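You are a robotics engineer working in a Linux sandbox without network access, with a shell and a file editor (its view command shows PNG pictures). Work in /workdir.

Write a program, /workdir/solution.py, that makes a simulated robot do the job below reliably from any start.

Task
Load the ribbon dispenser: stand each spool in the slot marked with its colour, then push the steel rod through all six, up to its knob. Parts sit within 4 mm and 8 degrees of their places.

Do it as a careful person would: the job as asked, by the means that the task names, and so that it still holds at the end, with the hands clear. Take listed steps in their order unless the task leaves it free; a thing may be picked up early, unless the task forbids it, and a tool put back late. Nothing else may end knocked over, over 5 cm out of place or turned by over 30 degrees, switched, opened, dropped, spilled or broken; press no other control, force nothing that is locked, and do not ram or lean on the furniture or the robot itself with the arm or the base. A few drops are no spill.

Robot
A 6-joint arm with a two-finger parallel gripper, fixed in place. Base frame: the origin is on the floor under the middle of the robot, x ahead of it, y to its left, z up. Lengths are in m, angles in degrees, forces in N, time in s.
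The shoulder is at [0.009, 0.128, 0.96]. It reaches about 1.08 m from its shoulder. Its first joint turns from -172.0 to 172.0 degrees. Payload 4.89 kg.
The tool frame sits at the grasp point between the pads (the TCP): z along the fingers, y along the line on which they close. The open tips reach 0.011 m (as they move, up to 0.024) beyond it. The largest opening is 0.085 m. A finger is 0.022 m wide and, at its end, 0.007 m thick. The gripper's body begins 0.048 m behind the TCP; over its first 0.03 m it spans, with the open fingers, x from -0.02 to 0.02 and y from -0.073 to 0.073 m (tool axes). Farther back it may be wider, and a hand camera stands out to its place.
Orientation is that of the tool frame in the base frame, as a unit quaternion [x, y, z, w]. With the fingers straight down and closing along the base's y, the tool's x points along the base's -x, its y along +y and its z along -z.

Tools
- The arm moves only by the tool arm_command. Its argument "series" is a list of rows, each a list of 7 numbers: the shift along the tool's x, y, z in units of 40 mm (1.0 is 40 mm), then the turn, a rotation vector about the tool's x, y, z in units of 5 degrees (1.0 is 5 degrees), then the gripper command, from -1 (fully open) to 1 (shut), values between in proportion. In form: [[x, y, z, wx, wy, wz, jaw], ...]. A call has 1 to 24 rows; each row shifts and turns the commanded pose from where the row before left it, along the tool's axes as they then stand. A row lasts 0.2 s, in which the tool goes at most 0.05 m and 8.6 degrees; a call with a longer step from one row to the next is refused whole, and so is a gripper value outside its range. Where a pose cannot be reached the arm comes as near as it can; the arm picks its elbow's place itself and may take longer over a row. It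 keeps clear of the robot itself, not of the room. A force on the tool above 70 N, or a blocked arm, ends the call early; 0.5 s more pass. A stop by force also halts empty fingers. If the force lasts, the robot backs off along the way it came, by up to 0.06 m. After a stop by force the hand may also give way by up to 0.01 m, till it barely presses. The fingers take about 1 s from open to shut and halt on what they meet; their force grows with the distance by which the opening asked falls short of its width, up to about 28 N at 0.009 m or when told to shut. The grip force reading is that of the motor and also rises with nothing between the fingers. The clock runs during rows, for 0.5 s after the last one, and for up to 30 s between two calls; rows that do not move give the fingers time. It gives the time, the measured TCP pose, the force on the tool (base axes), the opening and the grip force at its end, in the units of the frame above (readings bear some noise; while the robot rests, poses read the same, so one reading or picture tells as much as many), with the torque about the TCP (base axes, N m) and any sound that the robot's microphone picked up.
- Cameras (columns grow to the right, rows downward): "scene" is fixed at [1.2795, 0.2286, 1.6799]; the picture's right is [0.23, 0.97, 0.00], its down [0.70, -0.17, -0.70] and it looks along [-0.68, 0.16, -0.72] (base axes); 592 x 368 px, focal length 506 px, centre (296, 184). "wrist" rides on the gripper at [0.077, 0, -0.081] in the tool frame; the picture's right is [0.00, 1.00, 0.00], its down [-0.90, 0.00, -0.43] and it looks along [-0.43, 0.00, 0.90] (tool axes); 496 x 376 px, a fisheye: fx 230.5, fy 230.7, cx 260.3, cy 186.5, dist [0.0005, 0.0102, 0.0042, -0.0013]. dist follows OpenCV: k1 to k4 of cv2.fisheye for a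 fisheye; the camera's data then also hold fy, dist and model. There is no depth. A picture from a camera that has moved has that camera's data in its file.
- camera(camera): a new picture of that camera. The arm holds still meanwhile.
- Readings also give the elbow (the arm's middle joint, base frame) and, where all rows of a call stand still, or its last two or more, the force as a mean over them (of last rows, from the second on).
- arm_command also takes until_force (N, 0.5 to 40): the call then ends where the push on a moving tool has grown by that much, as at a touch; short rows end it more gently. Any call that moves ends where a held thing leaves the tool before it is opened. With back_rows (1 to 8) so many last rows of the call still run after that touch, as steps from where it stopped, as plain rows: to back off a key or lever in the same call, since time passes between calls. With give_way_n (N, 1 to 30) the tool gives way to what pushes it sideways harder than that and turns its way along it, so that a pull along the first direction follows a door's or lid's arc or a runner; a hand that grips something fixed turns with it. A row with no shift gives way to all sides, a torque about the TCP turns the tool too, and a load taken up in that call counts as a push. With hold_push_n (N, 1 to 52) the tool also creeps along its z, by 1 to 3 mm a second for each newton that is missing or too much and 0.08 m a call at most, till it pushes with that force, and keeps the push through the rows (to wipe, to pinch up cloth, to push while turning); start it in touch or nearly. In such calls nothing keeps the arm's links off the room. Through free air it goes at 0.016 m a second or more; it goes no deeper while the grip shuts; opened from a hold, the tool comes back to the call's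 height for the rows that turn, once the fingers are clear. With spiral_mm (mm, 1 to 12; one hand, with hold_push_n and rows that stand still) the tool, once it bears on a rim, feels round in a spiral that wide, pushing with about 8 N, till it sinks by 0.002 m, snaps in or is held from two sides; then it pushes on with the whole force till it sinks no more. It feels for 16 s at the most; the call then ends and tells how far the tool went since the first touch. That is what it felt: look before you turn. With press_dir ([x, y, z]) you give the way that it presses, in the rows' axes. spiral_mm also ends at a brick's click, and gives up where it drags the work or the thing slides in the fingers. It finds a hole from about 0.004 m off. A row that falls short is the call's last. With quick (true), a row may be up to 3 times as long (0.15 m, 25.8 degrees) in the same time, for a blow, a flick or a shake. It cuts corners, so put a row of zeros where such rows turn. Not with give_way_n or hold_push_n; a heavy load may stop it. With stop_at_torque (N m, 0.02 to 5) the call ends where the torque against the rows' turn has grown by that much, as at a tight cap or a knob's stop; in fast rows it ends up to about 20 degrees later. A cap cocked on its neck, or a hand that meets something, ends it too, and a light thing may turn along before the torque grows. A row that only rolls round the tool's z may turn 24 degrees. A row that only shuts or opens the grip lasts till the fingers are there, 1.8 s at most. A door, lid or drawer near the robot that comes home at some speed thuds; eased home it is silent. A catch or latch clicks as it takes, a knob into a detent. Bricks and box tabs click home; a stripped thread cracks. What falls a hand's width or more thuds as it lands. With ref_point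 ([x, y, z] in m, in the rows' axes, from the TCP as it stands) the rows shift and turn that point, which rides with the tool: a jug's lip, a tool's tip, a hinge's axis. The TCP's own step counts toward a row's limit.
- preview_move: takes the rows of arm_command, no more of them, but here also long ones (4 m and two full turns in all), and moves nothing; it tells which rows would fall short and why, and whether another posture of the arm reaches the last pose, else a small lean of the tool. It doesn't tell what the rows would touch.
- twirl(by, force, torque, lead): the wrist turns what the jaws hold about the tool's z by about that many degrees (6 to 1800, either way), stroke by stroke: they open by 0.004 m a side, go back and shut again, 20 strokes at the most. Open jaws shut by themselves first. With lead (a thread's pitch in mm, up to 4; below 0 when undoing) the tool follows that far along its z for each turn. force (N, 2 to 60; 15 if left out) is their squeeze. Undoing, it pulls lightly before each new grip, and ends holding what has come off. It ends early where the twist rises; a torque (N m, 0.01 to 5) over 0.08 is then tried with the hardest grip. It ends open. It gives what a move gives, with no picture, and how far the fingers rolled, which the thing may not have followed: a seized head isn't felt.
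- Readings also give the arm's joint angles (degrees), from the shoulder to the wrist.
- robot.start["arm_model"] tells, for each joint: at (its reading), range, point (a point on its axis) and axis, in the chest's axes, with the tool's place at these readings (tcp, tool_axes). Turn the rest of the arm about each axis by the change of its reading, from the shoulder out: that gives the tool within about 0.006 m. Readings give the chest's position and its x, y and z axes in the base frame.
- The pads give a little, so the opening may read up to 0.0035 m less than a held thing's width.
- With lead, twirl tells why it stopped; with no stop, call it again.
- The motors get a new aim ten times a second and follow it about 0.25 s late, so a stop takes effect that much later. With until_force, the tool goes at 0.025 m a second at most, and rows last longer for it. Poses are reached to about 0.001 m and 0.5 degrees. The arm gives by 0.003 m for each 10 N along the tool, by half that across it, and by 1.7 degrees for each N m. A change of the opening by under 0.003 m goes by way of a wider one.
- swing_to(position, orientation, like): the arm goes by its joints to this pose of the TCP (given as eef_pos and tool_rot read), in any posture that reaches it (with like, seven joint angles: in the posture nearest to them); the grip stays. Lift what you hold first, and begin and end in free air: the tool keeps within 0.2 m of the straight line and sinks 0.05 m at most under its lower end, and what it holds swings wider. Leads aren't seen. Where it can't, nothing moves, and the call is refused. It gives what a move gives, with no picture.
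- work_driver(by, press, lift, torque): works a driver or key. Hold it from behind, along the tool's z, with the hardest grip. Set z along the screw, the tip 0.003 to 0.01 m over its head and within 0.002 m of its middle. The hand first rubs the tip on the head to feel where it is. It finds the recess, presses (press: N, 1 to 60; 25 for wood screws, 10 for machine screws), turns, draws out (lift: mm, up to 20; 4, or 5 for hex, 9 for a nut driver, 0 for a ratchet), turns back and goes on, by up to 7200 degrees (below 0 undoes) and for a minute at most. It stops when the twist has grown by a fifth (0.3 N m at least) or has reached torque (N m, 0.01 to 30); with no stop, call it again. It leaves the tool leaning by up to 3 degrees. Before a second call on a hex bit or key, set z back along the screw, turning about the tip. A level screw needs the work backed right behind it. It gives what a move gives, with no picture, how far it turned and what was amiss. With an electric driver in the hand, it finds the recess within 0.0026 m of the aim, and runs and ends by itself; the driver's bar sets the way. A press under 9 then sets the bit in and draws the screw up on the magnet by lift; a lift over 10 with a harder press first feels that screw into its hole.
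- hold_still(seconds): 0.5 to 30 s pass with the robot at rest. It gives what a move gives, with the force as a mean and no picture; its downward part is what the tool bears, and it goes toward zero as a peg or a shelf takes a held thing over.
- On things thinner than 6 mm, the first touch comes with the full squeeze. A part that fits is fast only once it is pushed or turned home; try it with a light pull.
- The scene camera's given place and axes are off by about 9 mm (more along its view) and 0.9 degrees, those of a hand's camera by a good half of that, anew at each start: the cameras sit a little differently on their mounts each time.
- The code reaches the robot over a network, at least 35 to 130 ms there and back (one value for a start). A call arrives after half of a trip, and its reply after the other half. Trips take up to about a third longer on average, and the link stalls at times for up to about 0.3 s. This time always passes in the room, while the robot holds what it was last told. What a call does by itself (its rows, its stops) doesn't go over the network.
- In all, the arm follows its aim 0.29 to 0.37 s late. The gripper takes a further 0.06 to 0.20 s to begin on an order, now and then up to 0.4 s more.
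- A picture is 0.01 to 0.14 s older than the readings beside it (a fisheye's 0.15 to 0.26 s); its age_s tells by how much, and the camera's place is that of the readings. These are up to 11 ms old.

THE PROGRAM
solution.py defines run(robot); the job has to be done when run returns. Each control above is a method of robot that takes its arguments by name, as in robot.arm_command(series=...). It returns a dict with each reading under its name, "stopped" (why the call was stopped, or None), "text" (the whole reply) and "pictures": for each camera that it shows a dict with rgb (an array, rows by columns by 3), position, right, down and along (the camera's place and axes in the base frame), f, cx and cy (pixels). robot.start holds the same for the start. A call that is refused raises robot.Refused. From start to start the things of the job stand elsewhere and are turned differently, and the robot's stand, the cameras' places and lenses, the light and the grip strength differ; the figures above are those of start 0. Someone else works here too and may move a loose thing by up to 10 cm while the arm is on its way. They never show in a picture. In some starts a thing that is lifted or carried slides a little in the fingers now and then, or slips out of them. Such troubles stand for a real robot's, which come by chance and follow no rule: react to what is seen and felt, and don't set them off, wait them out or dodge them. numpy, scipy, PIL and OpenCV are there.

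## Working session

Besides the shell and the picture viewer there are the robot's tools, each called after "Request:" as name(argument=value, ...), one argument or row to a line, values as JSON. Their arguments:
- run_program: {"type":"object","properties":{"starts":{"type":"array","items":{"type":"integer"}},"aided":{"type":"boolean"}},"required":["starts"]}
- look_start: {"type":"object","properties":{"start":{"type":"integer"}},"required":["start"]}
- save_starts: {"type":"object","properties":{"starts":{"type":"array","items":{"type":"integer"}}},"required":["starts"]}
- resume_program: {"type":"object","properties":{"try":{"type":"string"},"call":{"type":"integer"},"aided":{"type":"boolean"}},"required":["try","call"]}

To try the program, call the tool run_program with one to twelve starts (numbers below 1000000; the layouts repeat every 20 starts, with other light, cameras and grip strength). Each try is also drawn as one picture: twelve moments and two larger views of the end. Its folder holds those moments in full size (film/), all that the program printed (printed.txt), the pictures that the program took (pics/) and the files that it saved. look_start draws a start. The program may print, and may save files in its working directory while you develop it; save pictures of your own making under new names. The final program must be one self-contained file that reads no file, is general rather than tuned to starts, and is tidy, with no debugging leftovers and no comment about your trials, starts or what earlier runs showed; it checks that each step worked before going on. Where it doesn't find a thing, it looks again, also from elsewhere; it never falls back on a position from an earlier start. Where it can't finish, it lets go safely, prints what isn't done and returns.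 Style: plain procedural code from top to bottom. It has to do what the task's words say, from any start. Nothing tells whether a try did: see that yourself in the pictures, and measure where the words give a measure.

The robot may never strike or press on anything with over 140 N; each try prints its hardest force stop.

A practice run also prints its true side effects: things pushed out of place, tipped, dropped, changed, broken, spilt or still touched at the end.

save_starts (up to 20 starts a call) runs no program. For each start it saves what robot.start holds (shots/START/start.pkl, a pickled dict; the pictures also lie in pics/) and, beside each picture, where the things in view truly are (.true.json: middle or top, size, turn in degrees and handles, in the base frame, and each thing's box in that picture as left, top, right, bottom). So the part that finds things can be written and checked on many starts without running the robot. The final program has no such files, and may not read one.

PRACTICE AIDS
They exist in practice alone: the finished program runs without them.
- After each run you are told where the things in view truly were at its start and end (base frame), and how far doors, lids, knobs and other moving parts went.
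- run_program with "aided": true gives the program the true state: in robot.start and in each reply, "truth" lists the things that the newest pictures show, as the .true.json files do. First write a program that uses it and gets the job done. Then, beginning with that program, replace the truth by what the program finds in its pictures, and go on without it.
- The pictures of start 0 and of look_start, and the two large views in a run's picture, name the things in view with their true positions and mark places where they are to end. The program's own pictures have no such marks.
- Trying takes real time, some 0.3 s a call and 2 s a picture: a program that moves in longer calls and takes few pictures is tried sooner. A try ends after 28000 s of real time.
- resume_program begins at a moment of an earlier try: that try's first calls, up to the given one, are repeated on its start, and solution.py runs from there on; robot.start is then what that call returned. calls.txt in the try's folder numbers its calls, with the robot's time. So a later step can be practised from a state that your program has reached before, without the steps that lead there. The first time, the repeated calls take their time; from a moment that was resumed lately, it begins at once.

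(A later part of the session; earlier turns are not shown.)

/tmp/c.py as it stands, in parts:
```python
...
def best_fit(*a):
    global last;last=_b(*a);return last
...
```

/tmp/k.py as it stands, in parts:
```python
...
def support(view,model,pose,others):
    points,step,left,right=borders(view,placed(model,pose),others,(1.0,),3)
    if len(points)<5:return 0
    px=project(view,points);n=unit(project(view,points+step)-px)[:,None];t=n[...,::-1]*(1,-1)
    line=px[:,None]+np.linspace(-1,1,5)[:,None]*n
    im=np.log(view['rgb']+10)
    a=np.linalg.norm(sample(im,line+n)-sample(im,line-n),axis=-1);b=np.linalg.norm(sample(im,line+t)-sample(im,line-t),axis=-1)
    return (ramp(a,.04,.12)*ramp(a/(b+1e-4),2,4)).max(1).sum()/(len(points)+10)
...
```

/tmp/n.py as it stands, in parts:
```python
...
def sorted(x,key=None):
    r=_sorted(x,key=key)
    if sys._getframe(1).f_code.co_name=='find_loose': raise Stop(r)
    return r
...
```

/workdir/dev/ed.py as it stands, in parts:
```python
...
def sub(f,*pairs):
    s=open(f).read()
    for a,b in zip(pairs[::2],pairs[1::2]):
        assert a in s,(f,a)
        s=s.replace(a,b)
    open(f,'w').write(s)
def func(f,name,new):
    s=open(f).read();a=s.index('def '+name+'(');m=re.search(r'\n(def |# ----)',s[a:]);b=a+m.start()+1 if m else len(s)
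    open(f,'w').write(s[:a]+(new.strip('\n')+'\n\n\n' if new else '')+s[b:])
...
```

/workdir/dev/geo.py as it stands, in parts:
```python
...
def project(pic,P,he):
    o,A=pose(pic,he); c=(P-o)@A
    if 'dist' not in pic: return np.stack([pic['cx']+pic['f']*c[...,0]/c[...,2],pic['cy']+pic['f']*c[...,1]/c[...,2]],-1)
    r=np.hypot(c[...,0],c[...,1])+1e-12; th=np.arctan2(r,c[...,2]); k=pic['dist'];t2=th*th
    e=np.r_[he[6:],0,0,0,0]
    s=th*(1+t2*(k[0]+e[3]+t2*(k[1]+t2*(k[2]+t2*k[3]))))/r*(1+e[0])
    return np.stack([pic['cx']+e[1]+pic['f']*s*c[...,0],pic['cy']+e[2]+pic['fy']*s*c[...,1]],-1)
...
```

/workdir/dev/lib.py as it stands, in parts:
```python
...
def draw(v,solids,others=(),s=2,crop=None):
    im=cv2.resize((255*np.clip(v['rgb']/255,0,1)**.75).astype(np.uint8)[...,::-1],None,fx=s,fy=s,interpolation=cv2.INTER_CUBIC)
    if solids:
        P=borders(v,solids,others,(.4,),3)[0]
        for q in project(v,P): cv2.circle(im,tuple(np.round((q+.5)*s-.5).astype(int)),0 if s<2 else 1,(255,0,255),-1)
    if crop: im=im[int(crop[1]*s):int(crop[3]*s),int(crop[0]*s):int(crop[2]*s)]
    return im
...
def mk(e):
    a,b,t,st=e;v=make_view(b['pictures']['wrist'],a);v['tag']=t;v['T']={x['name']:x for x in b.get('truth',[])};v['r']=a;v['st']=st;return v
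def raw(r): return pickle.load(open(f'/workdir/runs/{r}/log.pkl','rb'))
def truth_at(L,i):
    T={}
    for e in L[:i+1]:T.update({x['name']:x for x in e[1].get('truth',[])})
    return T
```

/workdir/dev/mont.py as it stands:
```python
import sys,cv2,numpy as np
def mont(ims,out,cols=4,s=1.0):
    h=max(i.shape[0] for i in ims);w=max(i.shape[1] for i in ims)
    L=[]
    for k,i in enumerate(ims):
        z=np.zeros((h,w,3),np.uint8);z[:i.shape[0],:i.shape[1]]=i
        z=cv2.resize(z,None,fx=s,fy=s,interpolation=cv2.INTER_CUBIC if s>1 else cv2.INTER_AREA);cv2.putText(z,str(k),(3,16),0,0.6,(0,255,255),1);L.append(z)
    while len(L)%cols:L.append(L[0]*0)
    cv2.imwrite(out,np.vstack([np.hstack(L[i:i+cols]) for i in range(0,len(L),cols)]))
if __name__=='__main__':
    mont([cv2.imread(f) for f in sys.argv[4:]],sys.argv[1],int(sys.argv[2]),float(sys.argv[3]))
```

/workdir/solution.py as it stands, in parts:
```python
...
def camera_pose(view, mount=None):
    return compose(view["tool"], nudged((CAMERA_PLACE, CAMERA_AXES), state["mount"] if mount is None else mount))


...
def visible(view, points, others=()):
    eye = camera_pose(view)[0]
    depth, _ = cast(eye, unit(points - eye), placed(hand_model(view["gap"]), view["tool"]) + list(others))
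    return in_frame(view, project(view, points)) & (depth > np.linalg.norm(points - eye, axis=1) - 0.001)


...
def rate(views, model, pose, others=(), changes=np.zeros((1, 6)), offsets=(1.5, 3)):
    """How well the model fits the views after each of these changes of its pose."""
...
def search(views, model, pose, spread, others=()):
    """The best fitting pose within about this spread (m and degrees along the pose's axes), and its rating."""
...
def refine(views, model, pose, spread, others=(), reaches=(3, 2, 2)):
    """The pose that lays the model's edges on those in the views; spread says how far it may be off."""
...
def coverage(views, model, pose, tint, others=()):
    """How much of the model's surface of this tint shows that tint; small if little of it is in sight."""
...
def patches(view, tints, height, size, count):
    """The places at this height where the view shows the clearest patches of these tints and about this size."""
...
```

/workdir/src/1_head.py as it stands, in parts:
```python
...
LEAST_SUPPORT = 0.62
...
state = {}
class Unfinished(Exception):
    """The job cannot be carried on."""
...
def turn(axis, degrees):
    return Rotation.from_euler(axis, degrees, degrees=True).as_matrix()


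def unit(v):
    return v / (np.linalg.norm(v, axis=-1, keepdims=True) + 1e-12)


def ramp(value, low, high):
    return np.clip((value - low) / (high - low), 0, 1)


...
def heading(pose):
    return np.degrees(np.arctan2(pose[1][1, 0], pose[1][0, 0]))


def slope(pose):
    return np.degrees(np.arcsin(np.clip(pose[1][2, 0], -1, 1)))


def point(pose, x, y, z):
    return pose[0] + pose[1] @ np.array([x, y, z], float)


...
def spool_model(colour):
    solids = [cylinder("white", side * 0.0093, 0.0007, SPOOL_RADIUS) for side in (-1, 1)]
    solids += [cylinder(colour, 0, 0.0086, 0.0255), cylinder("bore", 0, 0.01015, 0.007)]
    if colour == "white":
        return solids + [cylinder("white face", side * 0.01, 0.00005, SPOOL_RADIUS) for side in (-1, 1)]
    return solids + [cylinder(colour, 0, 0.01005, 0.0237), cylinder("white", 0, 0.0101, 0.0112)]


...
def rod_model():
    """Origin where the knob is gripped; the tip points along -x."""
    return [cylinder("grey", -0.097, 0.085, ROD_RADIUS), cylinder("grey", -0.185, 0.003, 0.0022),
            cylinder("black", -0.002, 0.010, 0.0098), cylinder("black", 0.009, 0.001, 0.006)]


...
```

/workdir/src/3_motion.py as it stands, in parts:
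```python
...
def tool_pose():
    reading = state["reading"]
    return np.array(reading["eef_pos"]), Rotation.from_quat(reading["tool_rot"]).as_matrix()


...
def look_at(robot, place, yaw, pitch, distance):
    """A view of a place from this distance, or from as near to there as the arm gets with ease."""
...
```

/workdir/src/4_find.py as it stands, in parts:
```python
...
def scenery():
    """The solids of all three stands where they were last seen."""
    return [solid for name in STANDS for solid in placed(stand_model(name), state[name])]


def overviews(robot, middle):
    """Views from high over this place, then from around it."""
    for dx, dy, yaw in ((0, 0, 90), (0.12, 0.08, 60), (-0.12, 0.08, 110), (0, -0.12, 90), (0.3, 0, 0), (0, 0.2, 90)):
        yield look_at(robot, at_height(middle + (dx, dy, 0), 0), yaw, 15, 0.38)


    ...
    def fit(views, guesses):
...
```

```bash
cd /workdir && cat src/5_spools.py src/6_rod.py src/7_run.py; cat dev/build.sh; cat dev/drops.py
```

```text
# ---------------------------------------------------------------- the spools

def holds_spool():
    return holds(2 * SPOOL_RADIUS)


def spool_in_slot(view, colour, slot):
    """The exact pose of the spool of this colour, if the view shows it standing at about this pose."""
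    model = spool_model(colour)
    others = [solid for solid in scenery() if np.linalg.norm(solid["pose"][0] - slot[0]) > 0.005]
    guesses = slot, search([view], model, slot, (0.0015, 0, 0, 0, 0, 0), others)[0]
    fits = [refine([view], model, guess, (0.001, 0.0003, 0, 0, 0, 0), others) for guess in guesses]
    share, spool = max(((support(view, model, fit, others), fit) for fit in fits), key=lambda entry: entry[0])
    return spool if share > 0.45 and coverage([view], model, spool, colour, others) > 0.15 else None


def find_in_holder(robot, colour):
    """The spool's pose and a view of it, if it still stands at its place in the holder."""
    for _ in range(3):
        spool = compose(state["holder"], holder_place(state["stock"][colour]))
        travel(robot, (spool[0], hand_axes(wrap(heading(spool), 20, 180))))
        view = look(robot)
        if follow_stand(view, "holder"):
            break
        view = inspect_stand(robot, "holder")
    spool = spool_in_slot(view, colour, compose(state["holder"], holder_place(state["stock"].pop(colour))))
    return (spool, [view]) if spool else None


def follow_dispenser(view, spool):
    """Updates the dispenser's pose from its own edges, past the loaded spools and one more at this pose."""
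    spools = [spool] + [seat_pose(colour) for colour in state["loaded"]]
    return follow_stand(view, "dispenser", [solid for pose in spools for solid in placed(spool_hull(), pose)])


def grasp_spool(robot, spool, views):
    """Takes a spool across its diameter and lifts it; tells whether it is in the hand."""
    options = []
    for end in (0, 180):
        for roll in range(0, 360, 15):
            faced = turned(turned(spool, "z", end), "x", roll)
            for tilt, offset in ((0, 0), (20, 0), (-20, 0), (38, 0), (-38, 0), (38, -0.005), (-38, 0.005)):
                hand = shifted(turned(shifted(faced, offset, 0, 0), "y", tilt), 0, 0, -SPOOL_DEPTH)
                lean = np.degrees(np.arccos(np.clip(-hand[1][2, 2], -1, 1)))
                if lean < 57:
                    cost = lean / 30 + 2 * (tilt != 0) + 50 * abs(offset) + max(0, -hand[1][:2, 2] @ hand[0][:2])
                    options.append((cost + abs(hand_yaw(hand) - 20) / 200, hand, faced))
    hand, spool = choose_hand(options, SPOOL_OPENING, views)
    grip(robot, hand, spool, SPOOL_OPENING, 2 * SPOOL_RADIUS)
    rise(robot, max(CARRY_HEIGHT, hand[0][2] - state["table"] + 0.04), 0.06)
    return holds_spool()


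def check_spool_in_hand(view, colour):
    """Updates the held spool's pose in the hand from a view; it may have slid toward the finger tips."""
    model, spool = spool_model(colour), compose(view["tool"], state["held"])
    fits = [refine([view], model, raised(spool, -slide), (0.0007, 0.0003, 0.001, 0, 1.5, 0), reaches=(2, 2))
            for slide in (0, 0.0025, 0.005, 0.0075)]
    ratings = [rate([view], model, fit)[0] - 0.02 * index for index, fit in enumerate(fits)]
    change = difference(spool, fits[int(np.argmax(ratings))])
    slid = np.linalg.norm(change[:3]) > 0.003 or abs(change[4]) > 3
    state["held"] = nudged(state["held"], change if slid else change * (0.6, 0, 0.4, 0, 0, 0))


def carry_spool(robot, colour):
    """Brings the held spool over its slot; gives the pose that it is to take there, or None if it was lost."""
    def seat():
        return seat_pose(colour)[0], hand_axes(wrap(heading(state["dispenser"]), 20, 180))

    for _ in range(3):
        travel(robot, hand_for(seat()), 0.12)
        if not holds_spool():
            return None
        view = look(robot)
        check_spool_in_hand(view, colour)
        if follow_dispenser(view, compose(view["tool"], state["held"])):
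            return seat()
        find_stand(robot, "dispenser", state["dispenser"][0])
    raise Unfinished("the dispenser could not be made out")


def seat_spool(robot, seat):
    """Lowers the held spool into its slot and lets go once it is down; tells whether it did."""
    for shift in (0, 0.0025, -0.0025, 0.005, -0.005):
        hand = hand_for(shifted(seat, shift, 0, 0))
        if move(robot, raised(hand, 0.021), 0.022, until_force=6):
            move(robot, hand, 0.012, until_force=9, give_way_n=2)
        if not holds_spool():
            break
        if tool_pose()[0][2] < hand[0][2] + 0.005:
            set_opening(robot, SPOOL_OPENING)
            return rise(robot)
        move(robot, raised(state["aim"], 0.008), 0.03)
    return False


def stand_on_table(robot):
    """Stands the held spool on its rim on a bare part of the table, to be taken anew."""
    here = tool_pose()[0]
    views = [look_at(robot, at_height(here, 0), yaw, 0, 0.26) for yaw in (90, 0)]
    if not holds_spool():
        return
    ring = np.array([turn("z", angle)[:, 0] * radius for angle in range(0, 360, 20) for radius in (0.02, 0.045, 0.07)])
    options = []
    for dx in np.arange(-0.24, 0.25, 0.03):
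        for dy in np.arange(-0.24, 0.25, 0.03):
            place = at_height(here + (dx, dy, 0), SPOOL_RADIUS)
            cost = 20 * (1 - bareness(views, place + ring).mean()) + 3 * np.hypot(dx, dy)
            if 0.42 < np.linalg.norm(place[:2]) < 0.9:
                options += [(cost, hand_for((place, hand_axes(yaw)))) for yaw in (0, 45, 90, -45, 135)]
    lower(robot, raised(choose_hand(options, SPOOL_OPENING, views)[0], -0.003), 3)
    set_opening(robot, SPOOL_OPENING)
    rise(robot, speed=0.06)


def empty_places():
    """The poses of spools in the empty slots of the holder and of the dispenser."""
    return ([compose(state["holder"], holder_place(x)) for x in map(slot_x, range(6))
             if x not in state["stock"].values()]
            + [seat_pose(colour) for colour in COLOURS if colour not in state["loaded"]])


def load_spool(robot, colour):
    for _ in range(10):
        state["opening"] = SPOOL_OPENING
        found = find_in_holder(robot, colour) if colour in state["stock"] else None
        spool, views = found or find_loose(robot, colour, empty_places())
        offset, axes = relative(seat_pose(colour), spool)
        if np.linalg.norm(offset) < 0.004 and abs(axes[0, 0]) > np.cos(np.radians(8)):
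            break
        if not grasp_spool(robot, spool, views):
            continue
        seat = carry_spool(robot, colour) if abs(slope(state["held"])) < 12 else None
        if seat and abs(slope(state["held"])) < 12 and seat_spool(robot, seat):
            view = look(robot)
            if not follow_dispenser(view, seat_pose(colour)):
                view = inspect_stand(robot, "dispenser")
            if spool_in_slot(view, colour, seat_pose(colour)):
                break
        elif holds_spool():
            stand_on_table(robot)
    else:
        raise Unfinished(f"the {colour} spool could not be put into its slot")
    state["loaded"].append(colour)


# ---------------------------------------------------------------- the rod

def holds_rod():
    return holds(KNOB_WIDTH)


def rod_on_axis(gap):
    """The rod's pose on the dispenser's axis, with this gap between its knob and the end plate."""
    return shifted(state["dispenser"], PLATE_X + KNOB_REACH + gap, 0, AXIS_HEIGHT)


def knob_gap(rod):
    """The gap between knob and end plate if the rod is in the entry hole, else None."""
    hole = relative(rod, rod_on_axis(-KNOB_REACH))[0]
    inside = np.hypot(hole[1], hole[2]) < 0.007 and -ROD_REACH < hole[0] < 0
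    return -hole[0] - KNOB_REACH if inside else None


def find_in_rest(robot):
    """The rod's pose and two views of it, if it still lies in its rest."""
    views = [inspect_stand(robot, "rest", 90)]
    state["rod at rest"] = False
    model, rod = rod_model(), compose(state["rest"], ROD_IN_REST)
    views.append(look_at(robot, point(rod, -0.06, 0, 0), heading(rod), 15, 0.2))
    rod, _ = search(views, model, rod, (0.006, 0.001, 0, 0, 0, 0.5), scenery())
    rod = refine(views, model, rod, (0.003, 0.001, 0, 0, 0, 0.5), scenery())
    return (rod, views) if soundness(views[1:], model, rod, scenery()) > SOUND["rod"] else None


def rolled_clear(rod, views, opening=ROD_OPENING):
    """The hand's pose for the rod at this pose, rolled about it for room and reach, and the rod's."""
    rod = rod[0], turn("z", heading(rod)) @ turn("y", -slope(rod))
    rods = [(abs(roll) / 30, turned(rod, "x", roll)) for roll in range(-40, 41, 10)]
    return choose_hand([(cost, hand_for(rolled), rolled) for cost, rolled in rods], opening, views)


def grasp_rod(robot, rod, views):
    """Takes the rod by its knob, leaning toward its tip if the arm needs that to reach the start of the push."""
    start = rod_on_axis(ROD_REACH) if knob_gap(rod) is None else rod
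    for lean in (0, 12, 24):
        overhang = (rod[0][2] - state["table"] - 0.0015 - 0.011 * np.sin(np.radians(lean))) / np.cos(np.radians(lean))
        state["held"] = max(ROD_DEPTH, tip_reach(0.02) - overhang) * UP, turn("y", lean) @ hand_axes(0)
        if max(slack(hand_for(turned(start, "x", roll))) for roll in (-20, 20)) > 0.035:
            break
    return grip(robot, *rolled_clear(rod, views), ROD_OPENING, KNOB_WIDTH)


def rake_rod(robot, rod, views):
    """Draws a rod that lies too tight for a grip out along its axis, with the shut fingers behind its knob."""
    rise(robot)
    state.update(opening=0, held=(np.array([-0.028, 0, tip_reach(0) + 0.001]), hand_axes(0)))
    if lower(robot, rolled_clear(rod, views, 0)[0], 3) < 0.008:
        move(robot, raised(state["aim"], 0.001), 0.01)
        position, axes = state["aim"]
        move(robot, (position + 0.04 * turn("z", heading(rod))[:, 0], axes), 0.02, until_force=5)


def check_dispenser(robot):
    """Looks past the held rod where the dispenser is; gives the view."""
    for _ in range(3):
        view = look_at(robot, point(state["dispenser"], 0.14, 0, 0.03), heading(state["dispenser"]), 15, 0.18)
        if follow_stand(view, "dispenser", placed(rod_model(), held_pose(), "hidden")) or not holds_rod():
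            return view
        find_stand(robot, "dispenser", state["dispenser"][0])
    raise Unfinished("the dispenser could not be made out")


def feel_tip(robot, view):
    """Learns how far the held rod has sagged by laying its tip, which is out of sight, on the first spool."""
    on_spool = raised(rod_on_axis(slot_x(5) + ROD_REACH - PLATE_X - KNOB_REACH), SPOOL_RADIUS + ROD_RADIUS)
    for height in (0.05, 0.015, 0.015):
        hand, rod = rolled_clear(on_spool, [view])
        if not (move(robot, raised(hand, height), 0.1) and holds_rod()):
            return False
        move(robot, raised(hand, -0.015), 0.015, until_force=0.5)
        if not holds_rod():
            return False
        drop = (held_pose()[0] - rod[0])[2] / rod[1][2, 2]
        state["held"] = turned(state["held"], "y", -np.degrees(drop / (ROD_REACH - SPOOL_HALF_WIDTH)))
        move(robot, raised(state["aim"], 0.01), 0.05)
        if abs(drop) < 0.01:
            return True
    return False


def try_hole(robot, hand, rod):
    """Brings the tip before the entry hole and on into it; it is in if the hole then keeps it from rising."""
    if not (move(robot, raised(hand, 0.04), 0.06) and move(robot, hand, 0.022, until_force=3)):
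        return False
    if move(robot, hand_for(shifted(rod, -0.022, 0, 0)), 0.008, until_force=3):
        if not move(robot, hand_for(shifted(rod, -0.022, 0, 0.01)), 0.008, until_force=0.5):
            return holds_rod()
    move(robot, hand, 0.03)
    return False


def enter_rod(robot):
    """Carries the held rod to the dispenser and feels its tip into the entry hole; tells whether it is in."""
    outside = ROD_REACH - KNOB_REACH + 0.008
    for pitch, yaw in ((0, 0), (0, 0), (1, 0), (-1, 0), (0, 1), (0, -1)):
        rise(robot, speed=0.06)
        view = check_dispenser(robot) if holds_rod() else None
        if holds_rod() and feel_tip(robot, view):
            held = state["held"]
            state["held"] = turned(turned(held, "y", pitch), "z", yaw)
            hand, rod = rolled_clear(rod_on_axis(outside), [view])
            if try_hole(robot, hand, rod):
                state["held"] = relative(hand, rod_on_axis(outside))
                return True
            state["held"] = held
    return False


def push_rod(robot):
    """Pushes the entered rod on and lets go of it, or draws it out again if it sticks early."""
    gap = relative(rod_on_axis(0), held_pose())[0][0]
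    last_gap = -0.002 if abs(slope(state["held"])) < 9 else 0.014
    move(robot, hand_for(rod_on_axis(gap)), 0.02, until_force=8)
    for _ in range(3):
        if holds_rod():
            move(robot, hand_for(rod_on_axis(last_gap)), 0.02, until_force=7)
        gap = relative(rod_on_axis(0), held_pose())[0][0]
        if gap < 0.03 or not holds_rod():
            return release(robot, ROD_OPENING)
        move(robot, hand_for(rod_on_axis(gap + 0.008)), 0.03)
    move(robot, hand_for(rod_on_axis(ROD_REACH)), 0.04)


def put_rod_back(robot):
    travel(robot, hand_for(compose(state["rest"], ROD_IN_REST)), 0.12)
    if holds_rod():
        view = look(robot)
        follow_stand(view, "rest", placed(rod_model(), compose(view["tool"], state["held"]), "hidden"))
        lower(robot, rolled_clear(compose(state["rest"], ROD_IN_REST), [view])[0])
    release(robot, ROD_OPENING)


def find_in_dispenser(robot):
    """The rod's pose and a view of it, if it is in the dispenser about where the hand left it."""
    gap = relative(rod_on_axis(0), held_pose())[0][0]
    view = look_at(robot, rod_on_axis(-0.008)[0], wrap(heading(state["dispenser"]), 20, 180) + 90, 15, 0.19)
    if not follow_stand(view, "dispenser"):
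        view = inspect_stand(robot, "dispenser", 90)
    rod, _ = search([view], rod_model(), rod_on_axis(gap), (0.01, 0.001, 0, 0, 0, 0), scenery())
    rod = refine([view], rod_model(), rod, (0.003, 0.001, 0, 0, 0, 0), scenery())
    return (rod, [view]) if soundness([view], rod_model(), rod, scenery()) > SOUND["rod"] else None


def thread_rod(robot):
    """Takes the rod and pushes it in, with a new grip whenever need be, until its knob is seen at the end plate."""
    state["opening"] = 0.085
    found, misses, setbacks = find_in_rest(robot), 0, 0
    for _ in range(20):
        rod, views = found or find_loose(robot, "rod", [compose(state["rest"], ROD_IN_REST), rod_on_axis(0)])
        gap, entered = knob_gap(rod), False
        if gap is not None and gap < 0.002:
            return
        if gap is None and misses > 1:
            rake_rod(robot, rod, views)
            misses = 1
        elif grasp_rod(robot, rod, views):
            entered, misses = gap is not None or enter_rod(robot), 0
        else:
            misses += 1
        if entered:
            push_rod(robot)
        if holds_rod():
            put_rod_back(robot)
            entered, setbacks = False, setbacks + 1
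        if setbacks > 3:
            break
        rise(robot)
        state["opening"] = 0.085
        found = find_in_dispenser(robot) if entered else None
    raise Unfinished("the rod could not be pushed home")


# ---------------------------------------------------------------- the job

def do_job(robot):
    survey(robot)
    for name, study in (("dispenser", study_dispenser), ("holder", study_holder)):
        for _ in range(4):
            if study(robot):
                break
            find_stand(robot, name, state[name][0])
        else:
            raise Unfinished(f"the colours on the {name} could not be read")
    for _ in range(3):
        # White goes first: it is hard to see in the grey holder once its neighbours are gone.
        for colour in sorted(state["labels"], key=lambda label: label != "white"):
            if colour not in state["loaded"]:
                load_spool(robot, colour)
        view = inspect_stand(robot, "dispenser", 90)
        state["loaded"] = [colour for colour in COLOURS if spool_in_slot(view, colour, seat_pose(colour))]
        if len(state["loaded"]) == len(COLOURS):
            return thread_rod(robot)
    raise Unfinished("the spools do not stay in their slots")


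def let_go(robot):
    """Puts down whatever is in the hand and takes the hand clear."""
    if holds_spool():
        stand_on_table(robot)
    elif holds_rod() and knob_gap(held_pose()) is None:
        put_rod_back(robot)
    set_opening(robot, min(0.085, state["reading"]["finger_gap"] + 0.01))
    rise(robot, 0.2)


def run(robot):
    state.clear()
    state.update({"reading": robot.start, "opening": 0.085, "mount": np.zeros(6), "table": NOMINAL_TABLE_HEIGHT,
                  "doubt": 0.012, "labels": (), "loaded": [], "failed grips": [], "rod at rest": True})
    state.update(aim=tool_pose(), moves=12,
                 base=np.add(robot.start["chest position"], robot.start["arm_model"]["point"][0]))
    try:
        do_job(robot)
        print("Done: six spools stand in their slots and the rod is in up to its knob.")
    except (Unfinished, robot.Refused) as reason:
        left = [f"{colour} spool" for colour in COLOURS if colour not in state["loaded"]] + ["rod"]
        print(f"Not done ({reason}). Not in place: {', '.join(left)}.")
    try:
        let_go(robot)
    except (Unfinished, robot.Refused) as reason:
        print(f"The hand could not be taken clear ({reason}).")
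#!/bin/bash
# usage: build.sh [final|dev] [extra file]
cd /workdir; cat src/*.py > solution.py
if [ "$1" != final ]; then cat dev/tail.py $2 >> solution.py; fi
python -m py_compile solution.py && wc -l solution.py

_D={}
def _hook(robot,c,k,P):
    if 'rng' not in _D:
        _D['rng']=np.random.default_rng(int(robot.start['pictures']['scene']['rgb'].sum())%100000);_D['n']={'s':0,'r':0}
    rng=_D['rng']
    kind='s' if holds_spool() else 'r' if holds_rod() else None
    S=k['series']
    if not kind or len(k)>1 or len(S)<6: return None
    if 'rise' in c or _D['n'][kind]>=(2 if kind=='s' else 1) or (_D['n'][kind] and rng.random()>0.3): return None
    _D['n'][kind]+=1
    i=int(rng.integers(2,len(S)-2));jaw=1-2*(state['reading']['finger_gap']+0.007)/0.085
    P('FAKE DROP STOP',kind,c,i,len(S))
    robot.arm_command(series=S[:i]+[r[:6]+[jaw] for r in S[i:i+2]])
    r=robot.arm_command(series=[[0]*6+[1]])
    r=dict(r);r['stopped']='stopped in row 1: the held thing left the tool';return r
```

```bash
cd /workdir && ls dev; ls runs | tail -30; cat dev/ed.py; cat dev/lib.py | head -80; cat dev/resume.py
```

```text
build.sh
drops.py
ed.py
events.sh
final_v1.py
fitgeo.py
geo.py
last.sh
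lib.py
margins.py
mont.py
mv.py
resume.py
rodlog.sh
show.sh
sound.py
tail.py
019_start51
020_start100
020_start101
020_start102
020_start103
020_start104
020_start105
020_start106
020_start107
020_start108
020_start109
021_start107
021_start109
028_start211
028_start213
028_start225
028_start229
028_start231
028_start268
028_start281
028_start283
028_start295
028_start306
029_start213
030_start218
030_start231
030_start247
030_start263
030_start268
030_start281
import re
def sub(f,*pairs):
    s=open(f).read()
    for a,b in zip(pairs[::2],pairs[1::2]):
        assert a in s,(f,a)
        s=s.replace(a,b)
    open(f,'w').write(s)
def func(f,name,new):
    s=open(f).read();a=s.index('def '+name+'(');m=re.search(r'\n(def |# ----)',s[a:]);b=a+m.start()+1 if m else len(s)
    open(f,'w').write(s[:a]+(new.strip('\n')+'\n\n\n' if new else '')+s[b:])
H,VI,M,F,S,R,J=['/workdir/src/'+n for n in('1_head.py','2_vision.py','3_motion.py','4_find.py','5_spools.py','6_rod.py','7_run.py')]
import sys,pickle,glob,time; sys.path.insert(0,'/workdir/dev')
from mont import mont
for _f in sorted(glob.glob('/workdir/src/*.py')): exec(compile(open(_f).read(),_f,'exec'))
np.set_printoptions(precision=2,suppress=True,linewidth=220)
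state['mount']=np.zeros(6);state['table']=.705
def load(d):
    out=[]
    for a,b,t,*st in pickle.load(open(d+'/log.pkl','rb')):
        if 'wrist' not in b['pictures']:continue
        v=make_view(b['pictures']['wrist'],a);v['tag']=t;v['T']={x['name']:x for x in b.get('truth',[])};v['r']=a;v['st']=st[0] if st else None;out.append(v)
    return out
def draw(v,solids,others=(),s=2,crop=None):
    im=cv2.resize((255*np.clip(v['rgb']/255,0,1)**.75).astype(np.uint8)[...,::-1],None,fx=s,fy=s,interpolation=cv2.INTER_CUBIC)
    if solids:
        P=borders(v,solids,others,(.4,),3)[0]
        for q in project(v,P): cv2.circle(im,tuple(np.round((q+.5)*s-.5).astype(int)),0 if s<2 else 1,(255,0,255),-1)
    if crop: im=im[int(crop[1]*s):int(crop[3]*s),int(crop[0]*s):int(crop[2]*s)]
    return im
def true_disp(v):
    d=v['T']['ribbon dispenser'];return np.array(d['centre'])-UP*.028,turn('z',d['yaw'])
def mk(e):
    a,b,t,st=e;v=make_view(b['pictures']['wrist'],a);v['tag']=t;v['T']={x['name']:x for x in b.get('truth',[])};v['r']=a;v['st']=st;return v
def raw(r): return pickle.load(open(f'/workdir/runs/{r}/log.pkl','rb'))
def truth_at(L,i):
    T={}
    for e in L[:i+1]:T.update({x['name']:x for x in e[1].get('truth',[])})
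    return T
# usage: resume.py run_dir pic_index out_file -> writes state restore code; prints the arm call to resume from
import sys,pickle,base64,re
d,i,o=sys.argv[1],int(sys.argv[2]),sys.argv[3]
L=pickle.load(open(d+'/log.pkl','rb'));st=L[i][3]
cams=[l for l in open(d+'/calls.txt') if 'camera' in l]
print('resume at call',int(re.match(r'\s*(\d+)',cams[i]).group(1))-1, L[i][2])
open(o,'w').write(f'''
import base64 as _b64
def _restore(robot):
    state.clear();state.update(_pk.loads(_b64.b64decode({base64.b64encode(pickle.dumps(st))!r})));state["reading"]=robot.start
''')
```

```bash
cd /workdir && cat dev/tail.py; cat > /tmp/t1.py <<'E'
exec(open('/workdir/dev/lib.py').read())
for r in ('019_start33','028_start231'):
    L=raw(r)
    for i,e in enumerate(L):
        if 'find_loose' in str(e[2]):
            T=truth_at(L,i)
            rod=[v for k,v in T.items() if 'rod' in k and 'rest' not in k]
            print(r,i,e[2],np.round(e[0]['eef_pos'],3),rod[0] if i%6==0 else '')
E
OMP_NUM_THREADS=1 python /tmp/t1.py
```

```text
import pickle as _pk, time as _time, traceback as _tb, sys as _sys
_run=run
def run(robot):
    out=open('out.txt','w'); log=[]; T={}
    np.set_printoptions(precision=1,suppress=True,linewidth=250)
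    def P(*a): print(*a,file=out,flush=True)
    def fmt(x):
        if isinstance(x,tuple) and len(x)==2 and getattr(x[1],'shape',0)==(3,3): return f"<{x[0]*1000} {heading(x):.1f} {slope(x):.1f}>"
        if isinstance(x,(tuple,list)): return '('+', '.join(fmt(y) for y in x[:8])+')'
        if isinstance(x,dict): return '{}'
        if isinstance(x,(float,np.floating)): return f'{x:.3f}'
        return str(x)[:60]
    def caller():
        f=_sys._getframe(2);n=[]
        while f and f.f_code.co_name!='run':
            if f.f_code.co_name not in('w','<genexpr>','command','<listcomp>'): n.append(f.f_code.co_name)
            f=f.f_back
        return '<'.join(n[:3])
    def wrapf(name):
        f=globals()[name]
        def w(*a,**k):
            t=_time.process_time();r=f(*a,**k)
            P(f"  {name}({','.join(x for x in a if isinstance(x,str))}) [{caller()}] -> {fmt(r)} {_time.process_time()-t:.1f}s", fmt(state[a[1]]) if name=='follow_stand' else fmt(state['held']) if name in('check_spool_in_hand','grip','feel_tip') else '');return r
        globals()[name]=w
    for n in _TRACE:
        if n in globals(): wrapf(n)
    class R:
        Refused=robot.Refused; start=robot.start
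        def __getattr__(s,n): return getattr(robot,n)
        def arm_command(s,**k):
            c=caller()
            r=_hook(robot,c,k,P) or robot.arm_command(**k)
            tg=None;f=_sys._getframe(1)
            while f and tg is None:
                if f.f_code.co_name=='move': tg=f.f_locals['target']
                f=f.f_back
            snd=[l for l in r['text'].split('\n') if 'sound' in l or 'heard' in l]
            P(f"t{r['t']} {c} n{len(k['series'])} {np.array(r['eef_pos'])*1000} err{(np.array(r['eef_pos'])-tg[0])*1000 if tg else ''} F{r.get('mean force') or r['ft_force']} gap{r['finger_gap']*1000:.1f}",'STOP '+r['stopped'][:70] if r['stopped'] else '',*snd)
            return r
        def camera(s,**k):
            r=robot.camera(**k);c=caller()
            log.append((state['reading'],r,c,{k:(v.copy() if hasattr(v,'copy') else v) for k,v in state.items() if k not in('reading','before')}))
            P(f'PIC {len(log)-1} {c}')
            for t in r.get('truth',[]):
                n=t['name']
                if any(q in n for q in('spool','rod','ribbon disp')):
                    if n not in T or np.abs(np.subtract(T[n]['centre'],t['centre'])).max()>.0011 or T[n]['tilt']!=t['tilt']:
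                        P('     TRUE',n,t['centre'],t['yaw'],t['tilt'],'tool',relative(tool_pose(),(np.array(t['centre']),np.eye(3)))[0]*1000);T[n]=t
            return r
    try: _run(R())
    except Exception: P(_tb.format_exc()); print('CRASH')
    finally: _pk.dump(log,open('log.pkl','wb'))
_TRACE='soundness follow_stand spot_stand read_colours fit_mount check_spool_in_hand spool_in_slot seat_spool grasp_spool find_loose find_in_rest find_in_dispenser knob_gap stand_on_table grasp_rod feel_tip try_hole enter_rod push_rod put_rod_back load_spool choose_hand rake_rod grip'.split()
def _hook(robot,c,k,P): return None
019_start33 11 look<look_at<find_loose [0.42 0.69 0.9 ] 
019_start33 12 look<look_at<find_loose [0.4  0.71 0.9 ] {'name': 'steel rod', 'centre': [0.384, 0.358, 0.725], 'size': [0.02, 0.02, 0.198], 'yaw': -98.0, 'tilt': 90, 'foot_top_z': [0.713, 0.737]}
019_start33 13 look<look_at<find_loose [0.56 0.49 0.84] 
019_start33 14 look<look_at<find_loose [0.53 0.51 0.84] 
019_start33 37 look<look_at<find_loose [0.7  0.63 0.82] 
019_start33 38 look<look_at<find_loose [0.68 0.64 0.82] 
019_start33 40 look<look_at<find_loose [0.37 0.84 0.82] 
019_start33 41 look<look_at<find_loose [0.34 0.84 0.82] 
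019_start33 42 look<look_at<find_loose [0.65 0.5  0.91] {'name': 'steel rod', 'centre': [0.485, 0.516, 0.766], 'size': [0.02, 0.02, 0.198], 'yaw': -136.0, 'tilt': 122, 'foot_top_z': [0.704, 0.829]}
019_start33 43 look<look_at<find_loose [0.63 0.52 0.91] 
019_start33 44 look<look_at<find_loose [0.26 0.87 0.84] 
019_start33 45 look<look_at<find_loose [0.24 0.87 0.84] 
019_start33 47 look<look_at<find_loose [0.7  0.62 0.87] 
019_start33 48 look<look_at<find_loose [0.68 0.64 0.87] {'name': 'steel rod', 'centre': [0.485, 0.516, 0.766], 'size': [0.02, 0.02, 0.198], 'yaw': -136.0, 'tilt': 122, 'foot_top_z': [0.704, 0.829]}
019_start33 49 look<look_at<find_loose [0.67 0.66 0.82] 
019_start33 50 look<look_at<find_loose [0.65 0.67 0.82] 
019_start33 51 look<look_at<find_loose [0.52 0.76 0.86] 
019_start33 52 look<look_at<find_loose [0.5  0.78 0.86] 
019_start33 54 look<look_at<find_loose [0.33 0.24 0.85] {'name': 'steel rod', 'centre': [0.485, 0.516, 0.766], 'size': [0.02, 0.02, 0.198], 'yaw': -136.0, 'tilt': 122, 'foot_top_z': [0.704, 0.829]}
019_start33 55 look<look_at<find_loose [0.31 0.26 0.85] 
019_start33 56 look<look_at<find_loose [0.39 0.61 0.82] 
019_start33 57 look<look_at<find_loose [0.36 0.62 0.82] 
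019_start33 59 look<look_at<find_loose [0.65 0.68 0.85] 
019_start33 60 look<look_at<find_loose [0.63 0.69 0.85] {'name': 'steel rod', 'centre': [0.485, 0.516, 0.766], 'size': [0.02, 0.02, 0.198], 'yaw': -136.0, 'tilt': 122, 'foot_top_z': [0.704, 0.829]}
019_start33 61 look<look_at<find_loose [0.37 0.58 0.82] 
019_start33 62 look<look_at<find_loose [0.35 0.6  0.82] 
019_start33 63 look<look_at<find_loose [0.4  0.82 0.85] 
019_start33 64 look<look_at<find_loose [0.38 0.83 0.85] 
019_start33 66 look<look_at<find_loose [0.69 0.63 0.85] {'name': 'steel rod', 'centre': [0.485, 0.516, 0.766], 'size': [0.02, 0.02, 0.198], 'yaw': -136.0, 'tilt': 122, 'foot_top_z': [0.704, 0.829]}
019_start33 67 look<look_at<find_loose [0.67 0.65 0.85] 
019_start33 68 look<look_at<find_loose [0.37 0.84 0.82] 
019_start33 69 look<look_at<find_loose [0.34 0.85 0.82] 
019_start33 70 look<look_at<find_loose [0.66 0.66 0.85] 
019_start33 71 look<look_at<find_loose [0.64 0.68 0.85] 
028_start231 37 look<look_at<find_loose [0.54 0.64 0.84] 
028_start231 38 look<look_at<find_loose [0.52 0.66 0.84] 
028_start231 40 look<look_at<find_loose [0.56 0.63 0.84] 
028_start231 41 look<look_at<find_loose [0.54 0.65 0.84] 
028_start231 42 look<look_at<find_loose [0.29 0.39 0.82] {'name': 'steel rod', 'centre': [0.53, 0.699, 0.753], 'size': [0.02, 0.02, 0.198], 'yaw': -142.0, 'tilt': 113, 'foot_top_z': [0.704, 0.802]}
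028_start231 43 look<look_at<find_loose [0.27 0.41 0.82] 
028_start231 44 look<look_at<find_loose [0.61 0.6  0.86] 
028_start231 45 look<look_at<find_loose [0.58 0.62 0.86] 
028_start231 47 look<look_at<find_loose [0.57 0.74 0.82] 
028_start231 48 look<look_at<find_loose [0.54 0.75 0.82] {'name': 'steel rod', 'centre': [0.53, 0.699, 0.753], 'size': [0.02, 0.02, 0.198], 'yaw': -142.0, 'tilt': 113, 'foot_top_z': [0.704, 0.802]}
028_start231 49 look<look_at<find_loose [0.56 0.74 0.83] 
028_start231 50 look<look_at<find_loose [0.54 0.75 0.83] 
028_start231 51 look<look_at<find_loose [0.65 0.67 0.85] 
028_start231 52 look<look_at<find_loose [0.64 0.68 0.85] 
028_start231 54 look<look_at<find_loose [0.6  0.6  0.85] {'name': 'steel rod', 'centre': [0.53, 0.699, 0.753], 'size': [0.02, 0.02, 0.198], 'yaw': -142.0, 'tilt': 113, 'foot_top_z': [0.704, 0.802]}
028_start231 55 look<look_at<find_loose [0.58 0.62 0.85] 
028_start231 56 look<look_at<find_loose [0.33 0.8  0.82] 
028_start231 57 look<look_at<find_loose [0.3  0.82 0.82] 
028_start231 59 look<look_at<find_loose [0.58 0.72 0.87] 
028_start231 60 look<look_at<find_loose [0.56 0.73 0.86] {'name': 'steel rod', 'centre': [0.53, 0.699, 0.753], 'size': [0.02, 0.02, 0.198], 'yaw': -142.0, 'tilt': 113, 'foot_top_z': [0.704, 0.802]}
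028_start231 61 look<look_at<find_loose [0.29 0.79 0.82] 
028_start231 62 look<look_at<find_loose [0.27 0.81 0.82] 
028_start231 63 look<look_at<find_loose [0.56 0.62 0.85] 
028_start231 64 look<look_at<find_loose [0.54 0.64 0.85] 
028_start231 66 look<look_at<find_loose [0.61 0.71 0.82] {'name': 'steel rod', 'centre': [0.53, 0.699, 0.753], 'size': [0.02, 0.02, 0.198], 'yaw': -142.0, 'tilt': 113, 'foot_top_z': [0.704, 0.802]}
028_start231 67 look<look_at<find_loose [0.59 0.72 0.82] 
028_start231 68 look<look_at<find_loose [0.55 0.63 0.86] 
028_start231 69 look<look_at<find_loose [0.52 0.65 0.86] 
```

```bash
cd /workdir && cat > /tmp/e1.py <<'E'
exec(open('/workdir/dev/ed.py').read())
func(F,'find_loose','''
def fit_loose(views, name, guesses):
    """The pose near these guesses at which the rod or a spool fits the views best, and the merit of that fit."""
    if name == "rod":
        model, tint, spread = rod_model(), "black", np.array([0.008, 0.008, 0.014, 0, 16, 7])
    else:
        model, tint, spread = spool_model(name), name, np.array([0.011, 0.011, 0.011, 0, 22, 20])
    guesses, others = [guess for guess in guesses if visible(views[0], guess[0][None])[0]], scenery()
    if not guesses:
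        return None, 0
    pose, _ = best_fit(views, model, guesses, spread, others)
    pose = refine(views, model, search(views, model, pose, spread / 3, others)[0], spread / 3, others)
    if pose[0][2] < state["table"] + 0.005 - 0.015 * (len(views) == 1):
        return None, 0
    return pose, (min(support(view, model, pose, others) for view in views)
                  * ramp(coverage(views, model, pose, tint, others), 0.2, 0.45)
                  * ramp(rate(views, model, pose, others)[0], 0.05, 0.25))


def find_loose(robot, name, likely):
    """The pose of the rod or of the spool of a colour, however it lies, and the two views that show it.

    It is sought at the likely poses and wherever its tint shows, beginning under the hand.
    """
    if name == "rod":
        tint, size, middle, heights = "black", 0.025, -0.05, (0.012, 0.04, 0.07)
        attitudes = [(yaw, tilt) for yaw in range(0, 360, 12) for tilt in (0, 25)]
    else:
        tint, size, middle, heights = name, 0.045, 0, (0.012, 0.03, 0.05, 0.07)
        attitudes = [(0, 90)] + [(yaw, 0) for yaw in range(0, 180, 30)] + [(yaw, 45) for yaw in range(0, 360, 45)]
    turns = [turn("z", yaw) @ turn("y", tilt) for yaw, tilt in attitudes]
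    for view in overviews(robot, tool_pose()[0]):
        eye, leads = camera_pose(view)[0], [fit_loose([view], name, likely)]
        for place in patches(view, (tint,), state["table"] + 0.03, size, 10):
            leads.append(fit_loose([view], name, [(place + (eye - place) * (height - 0.03) / (eye - place)[2], axes)
                                                  for height in heights for axes in turns]))
        for lead, merit in sorted(leads, key=lambda entry: -entry[1])[:3]:
            if merit < LEAST_SUPPORT / 2:
                break
            views = [look_at(robot, point(lead, middle, 0, 0), yaw, 0, 0.22) for yaw in (110, 0)]
            places = [lead[0] + nearer * unit(eye - lead[0]) for nearer in (-0.03, -0.015, 0, 0.015, 0.03)]
            pose, merit = fit_loose(views, name, [(place, axes) for place in places for axes in [lead[1]] + turns])
            if merit > LEAST_SUPPORT:
                return pose, views
    raise Unfinished("the rod was not found" if name == "rod" else f"the {name} spool was not found")
''')
sub(R,'''        overhang = (rod[0][2] - state["table"] - 0.0015 - 0.011 * np.sin(np.radians(lean))) / np.cos(np.radians(lean))
''','''        slant = np.radians(abs(lean + slope(rod)))
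        overhang = (rod[0][2] - state["table"] - 0.0015 - 0.011 * np.sin(slant)) / np.cos(slant)
''')
E
python /tmp/e1.py
cat > /tmp/t2.py <<'E'
exec(open('/workdir/dev/lib.py').read())
from multiprocessing import Pool
def job(a):
    r,i=a
    L=raw(r); state.update(L[i][3]); state['reading']=L[i][0]
    T=truth_at(L,i+5)['steel rod']
    turns=[turn("z", yaw) @ turn("y", tilt) for yaw in range(0,360,12) for tilt in (0,25)]
    out=[]
    t=time.process_time()
    if 'overviews' in L[i][2]:
        view=mk(L[i]); eye=camera_pose(view)[0]
        for place in patches(view,('black',),state['table']+.03,.025,10):
            p,m=fit_loose([view],'rod',[(place + (eye - place) * (h - 0.03) / (eye - place)[2], axes) for h in (.012,.04,.07) for axes in turns])
            if p: out.append((round(float(m),2),np.round(point(p,-.089,0,0)*1000),round(heading(p)),round(slope(p))))
        out.sort(key=lambda e:-e[0])
    return r,i,T['centre'],out[:3],round(time.process_time()-t)
J=[]
for r in ('019_start33','028_start231'):
    L=raw(r)
    J+=[(r,i) for i,e in enumerate(L) if i>30 and 'overviews' in e[2]]
with Pool(4) as p:
    for o in p.imap(job,J): print(*o,flush=True)
E
nproc; OMP_NUM_THREADS=1 python /tmp/t2.py
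```

```text
2
019_start33 36 [0.485, 0.516, 0.766] [(0.39, array([674., 470., 752.]), -9, -30), (0.32, array([413., 507., 776.]), -167, -42), (0.29, array([478., 513., 769.]), 31, -24)] 31
019_start33 39 [0.485, 0.516, 0.766] [(0.49, array([401., 932., 698.]), -117, 7), (0.36, array([732., 738., 719.]), -101, 16), (0.32, array([ 358., 1126.,  719.]), -153, 11)] 29
019_start33 46 [0.485, 0.516, 0.766] [(0.58, array([404., 893., 728.]), -107, 23), (0.39, array([ 976., 1084.,  710.]), -171, 21), (0.38, array([573., 925., 763.]), -81, -35)] 31
019_start33 53 [0.485, 0.516, 0.766] [(0.51, array([465., 511., 769.]), 21, -13), (0.49, array([676., 451., 784.]), 9, -41), (0.36, array([294., 242., 732.]), 25, -1)] 31
019_start33 58 [0.485, 0.516, 0.766] [(0.48, array([439., 872., 755.]), -109, 10), (0.43, array([341., 591., 703.]), 1, 18), (0.42, array([661., 772., 792.]), 37, -32)] 30
019_start33 65 [0.485, 0.516, 0.766] [(0.67, array([707., 700., 756.]), -100, 12), (0.57, array([389., 930., 688.]), -106, 19), (0.48, array([719., 761., 733.]), -123, 33)] 27
028_start231 36 [0.53, 0.699, 0.753] [(0.23, array([509., 662., 772.]), -31, -33), (0.21, array([323., 870., 749.]), -60, -33), (0.19, array([529., 709., 703.]), 15, -2)] 30
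028_start231 39 [0.53, 0.699, 0.753] [(0.52, array([ 84., 924., 665.]), -29, 32), (0.33, array([527., 667., 725.]), -42, -6), (0.28, array([721., 758., 763.]), 134, -36)] 29
028_start231 46 [0.53, 0.699, 0.753] [(0.55, array([699., 962., 701.]), -113, 16), (0.53, array([223., 427., 768.]), 70, -41), (0.35, array([899., 876., 745.]), 92, 6)] 28
028_start231 53 [0.53, 0.699, 0.753] [(0.43, array([567., 638., 726.]), -31, -2), (0.33, array([528., 636., 776.]), -17, -39), (0.32, array([176., 604., 760.]), 126, -31)] 28
028_start231 58 [0.53, 0.699, 0.753] [(0.45, array([667., 880., 753.]), -93, -3), (0.44, array([523., 665., 731.]), -35, -7), (0.37, array([546., 652., 721.]), -34, 7)] 27
028_start231 65 [0.53, 0.699, 0.753] [(0.41, array([301., 622., 648.]), 20, 33), (0.25, array([566., 633., 756.]), -26, -21), (0.22, array([343., 876., 741.]), -120, -15)] 28
```

```bash
cd /workdir && cat dev/mont.py; cat > /tmp/t3.py <<'E'
exec(open('/workdir/dev/lib.py').read())
ims=[]
for r,I in (('019_start33',(36,39,53)),('028_start231',(36,39,58))):
    L=raw(r)
    for i in I:
        state.update(L[i][3]); v=mk(L[i])
        im=draw(v,[],s=1.3)
        for k,p in enumerate(patches(v,('black',),state['table']+.03,.025,10)):
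            q=project(v,p[None])[0]*1.3
            cv2.putText(im,str(k),tuple(q.astype(int)),0,.5,(0,0,255),1)
        ims.append(im)
cv2.imwrite('/tmp/m.png',np.vstack([np.hstack(ims[:3]),np.hstack(ims[3:])]))
E
OMP_NUM_THREADS=1 python /tmp/t3.py
```

```text
import sys,cv2,numpy as np
def mont(ims,out,cols=4,s=1.0):
    h=max(i.shape[0] for i in ims);w=max(i.shape[1] for i in ims)
    L=[]
    for k,i in enumerate(ims):
        z=np.zeros((h,w,3),np.uint8);z[:i.shape[0],:i.shape[1]]=i
        z=cv2.resize(z,None,fx=s,fy=s,interpolation=cv2.INTER_CUBIC if s>1 else cv2.INTER_AREA);cv2.putText(z,str(k),(3,16),0,0.6,(0,255,255),1);L.append(z)
    while len(L)%cols:L.append(L[0]*0)
    cv2.imwrite(out,np.vstack([np.hstack(L[i:i+cols]) for i in range(0,len(L),cols)]))
if __name__=='__main__':
    mont([cv2.imread(f) for f in sys.argv[4:]],sys.argv[1],int(sys.argv[2]),float(sys.argv[3]))
```

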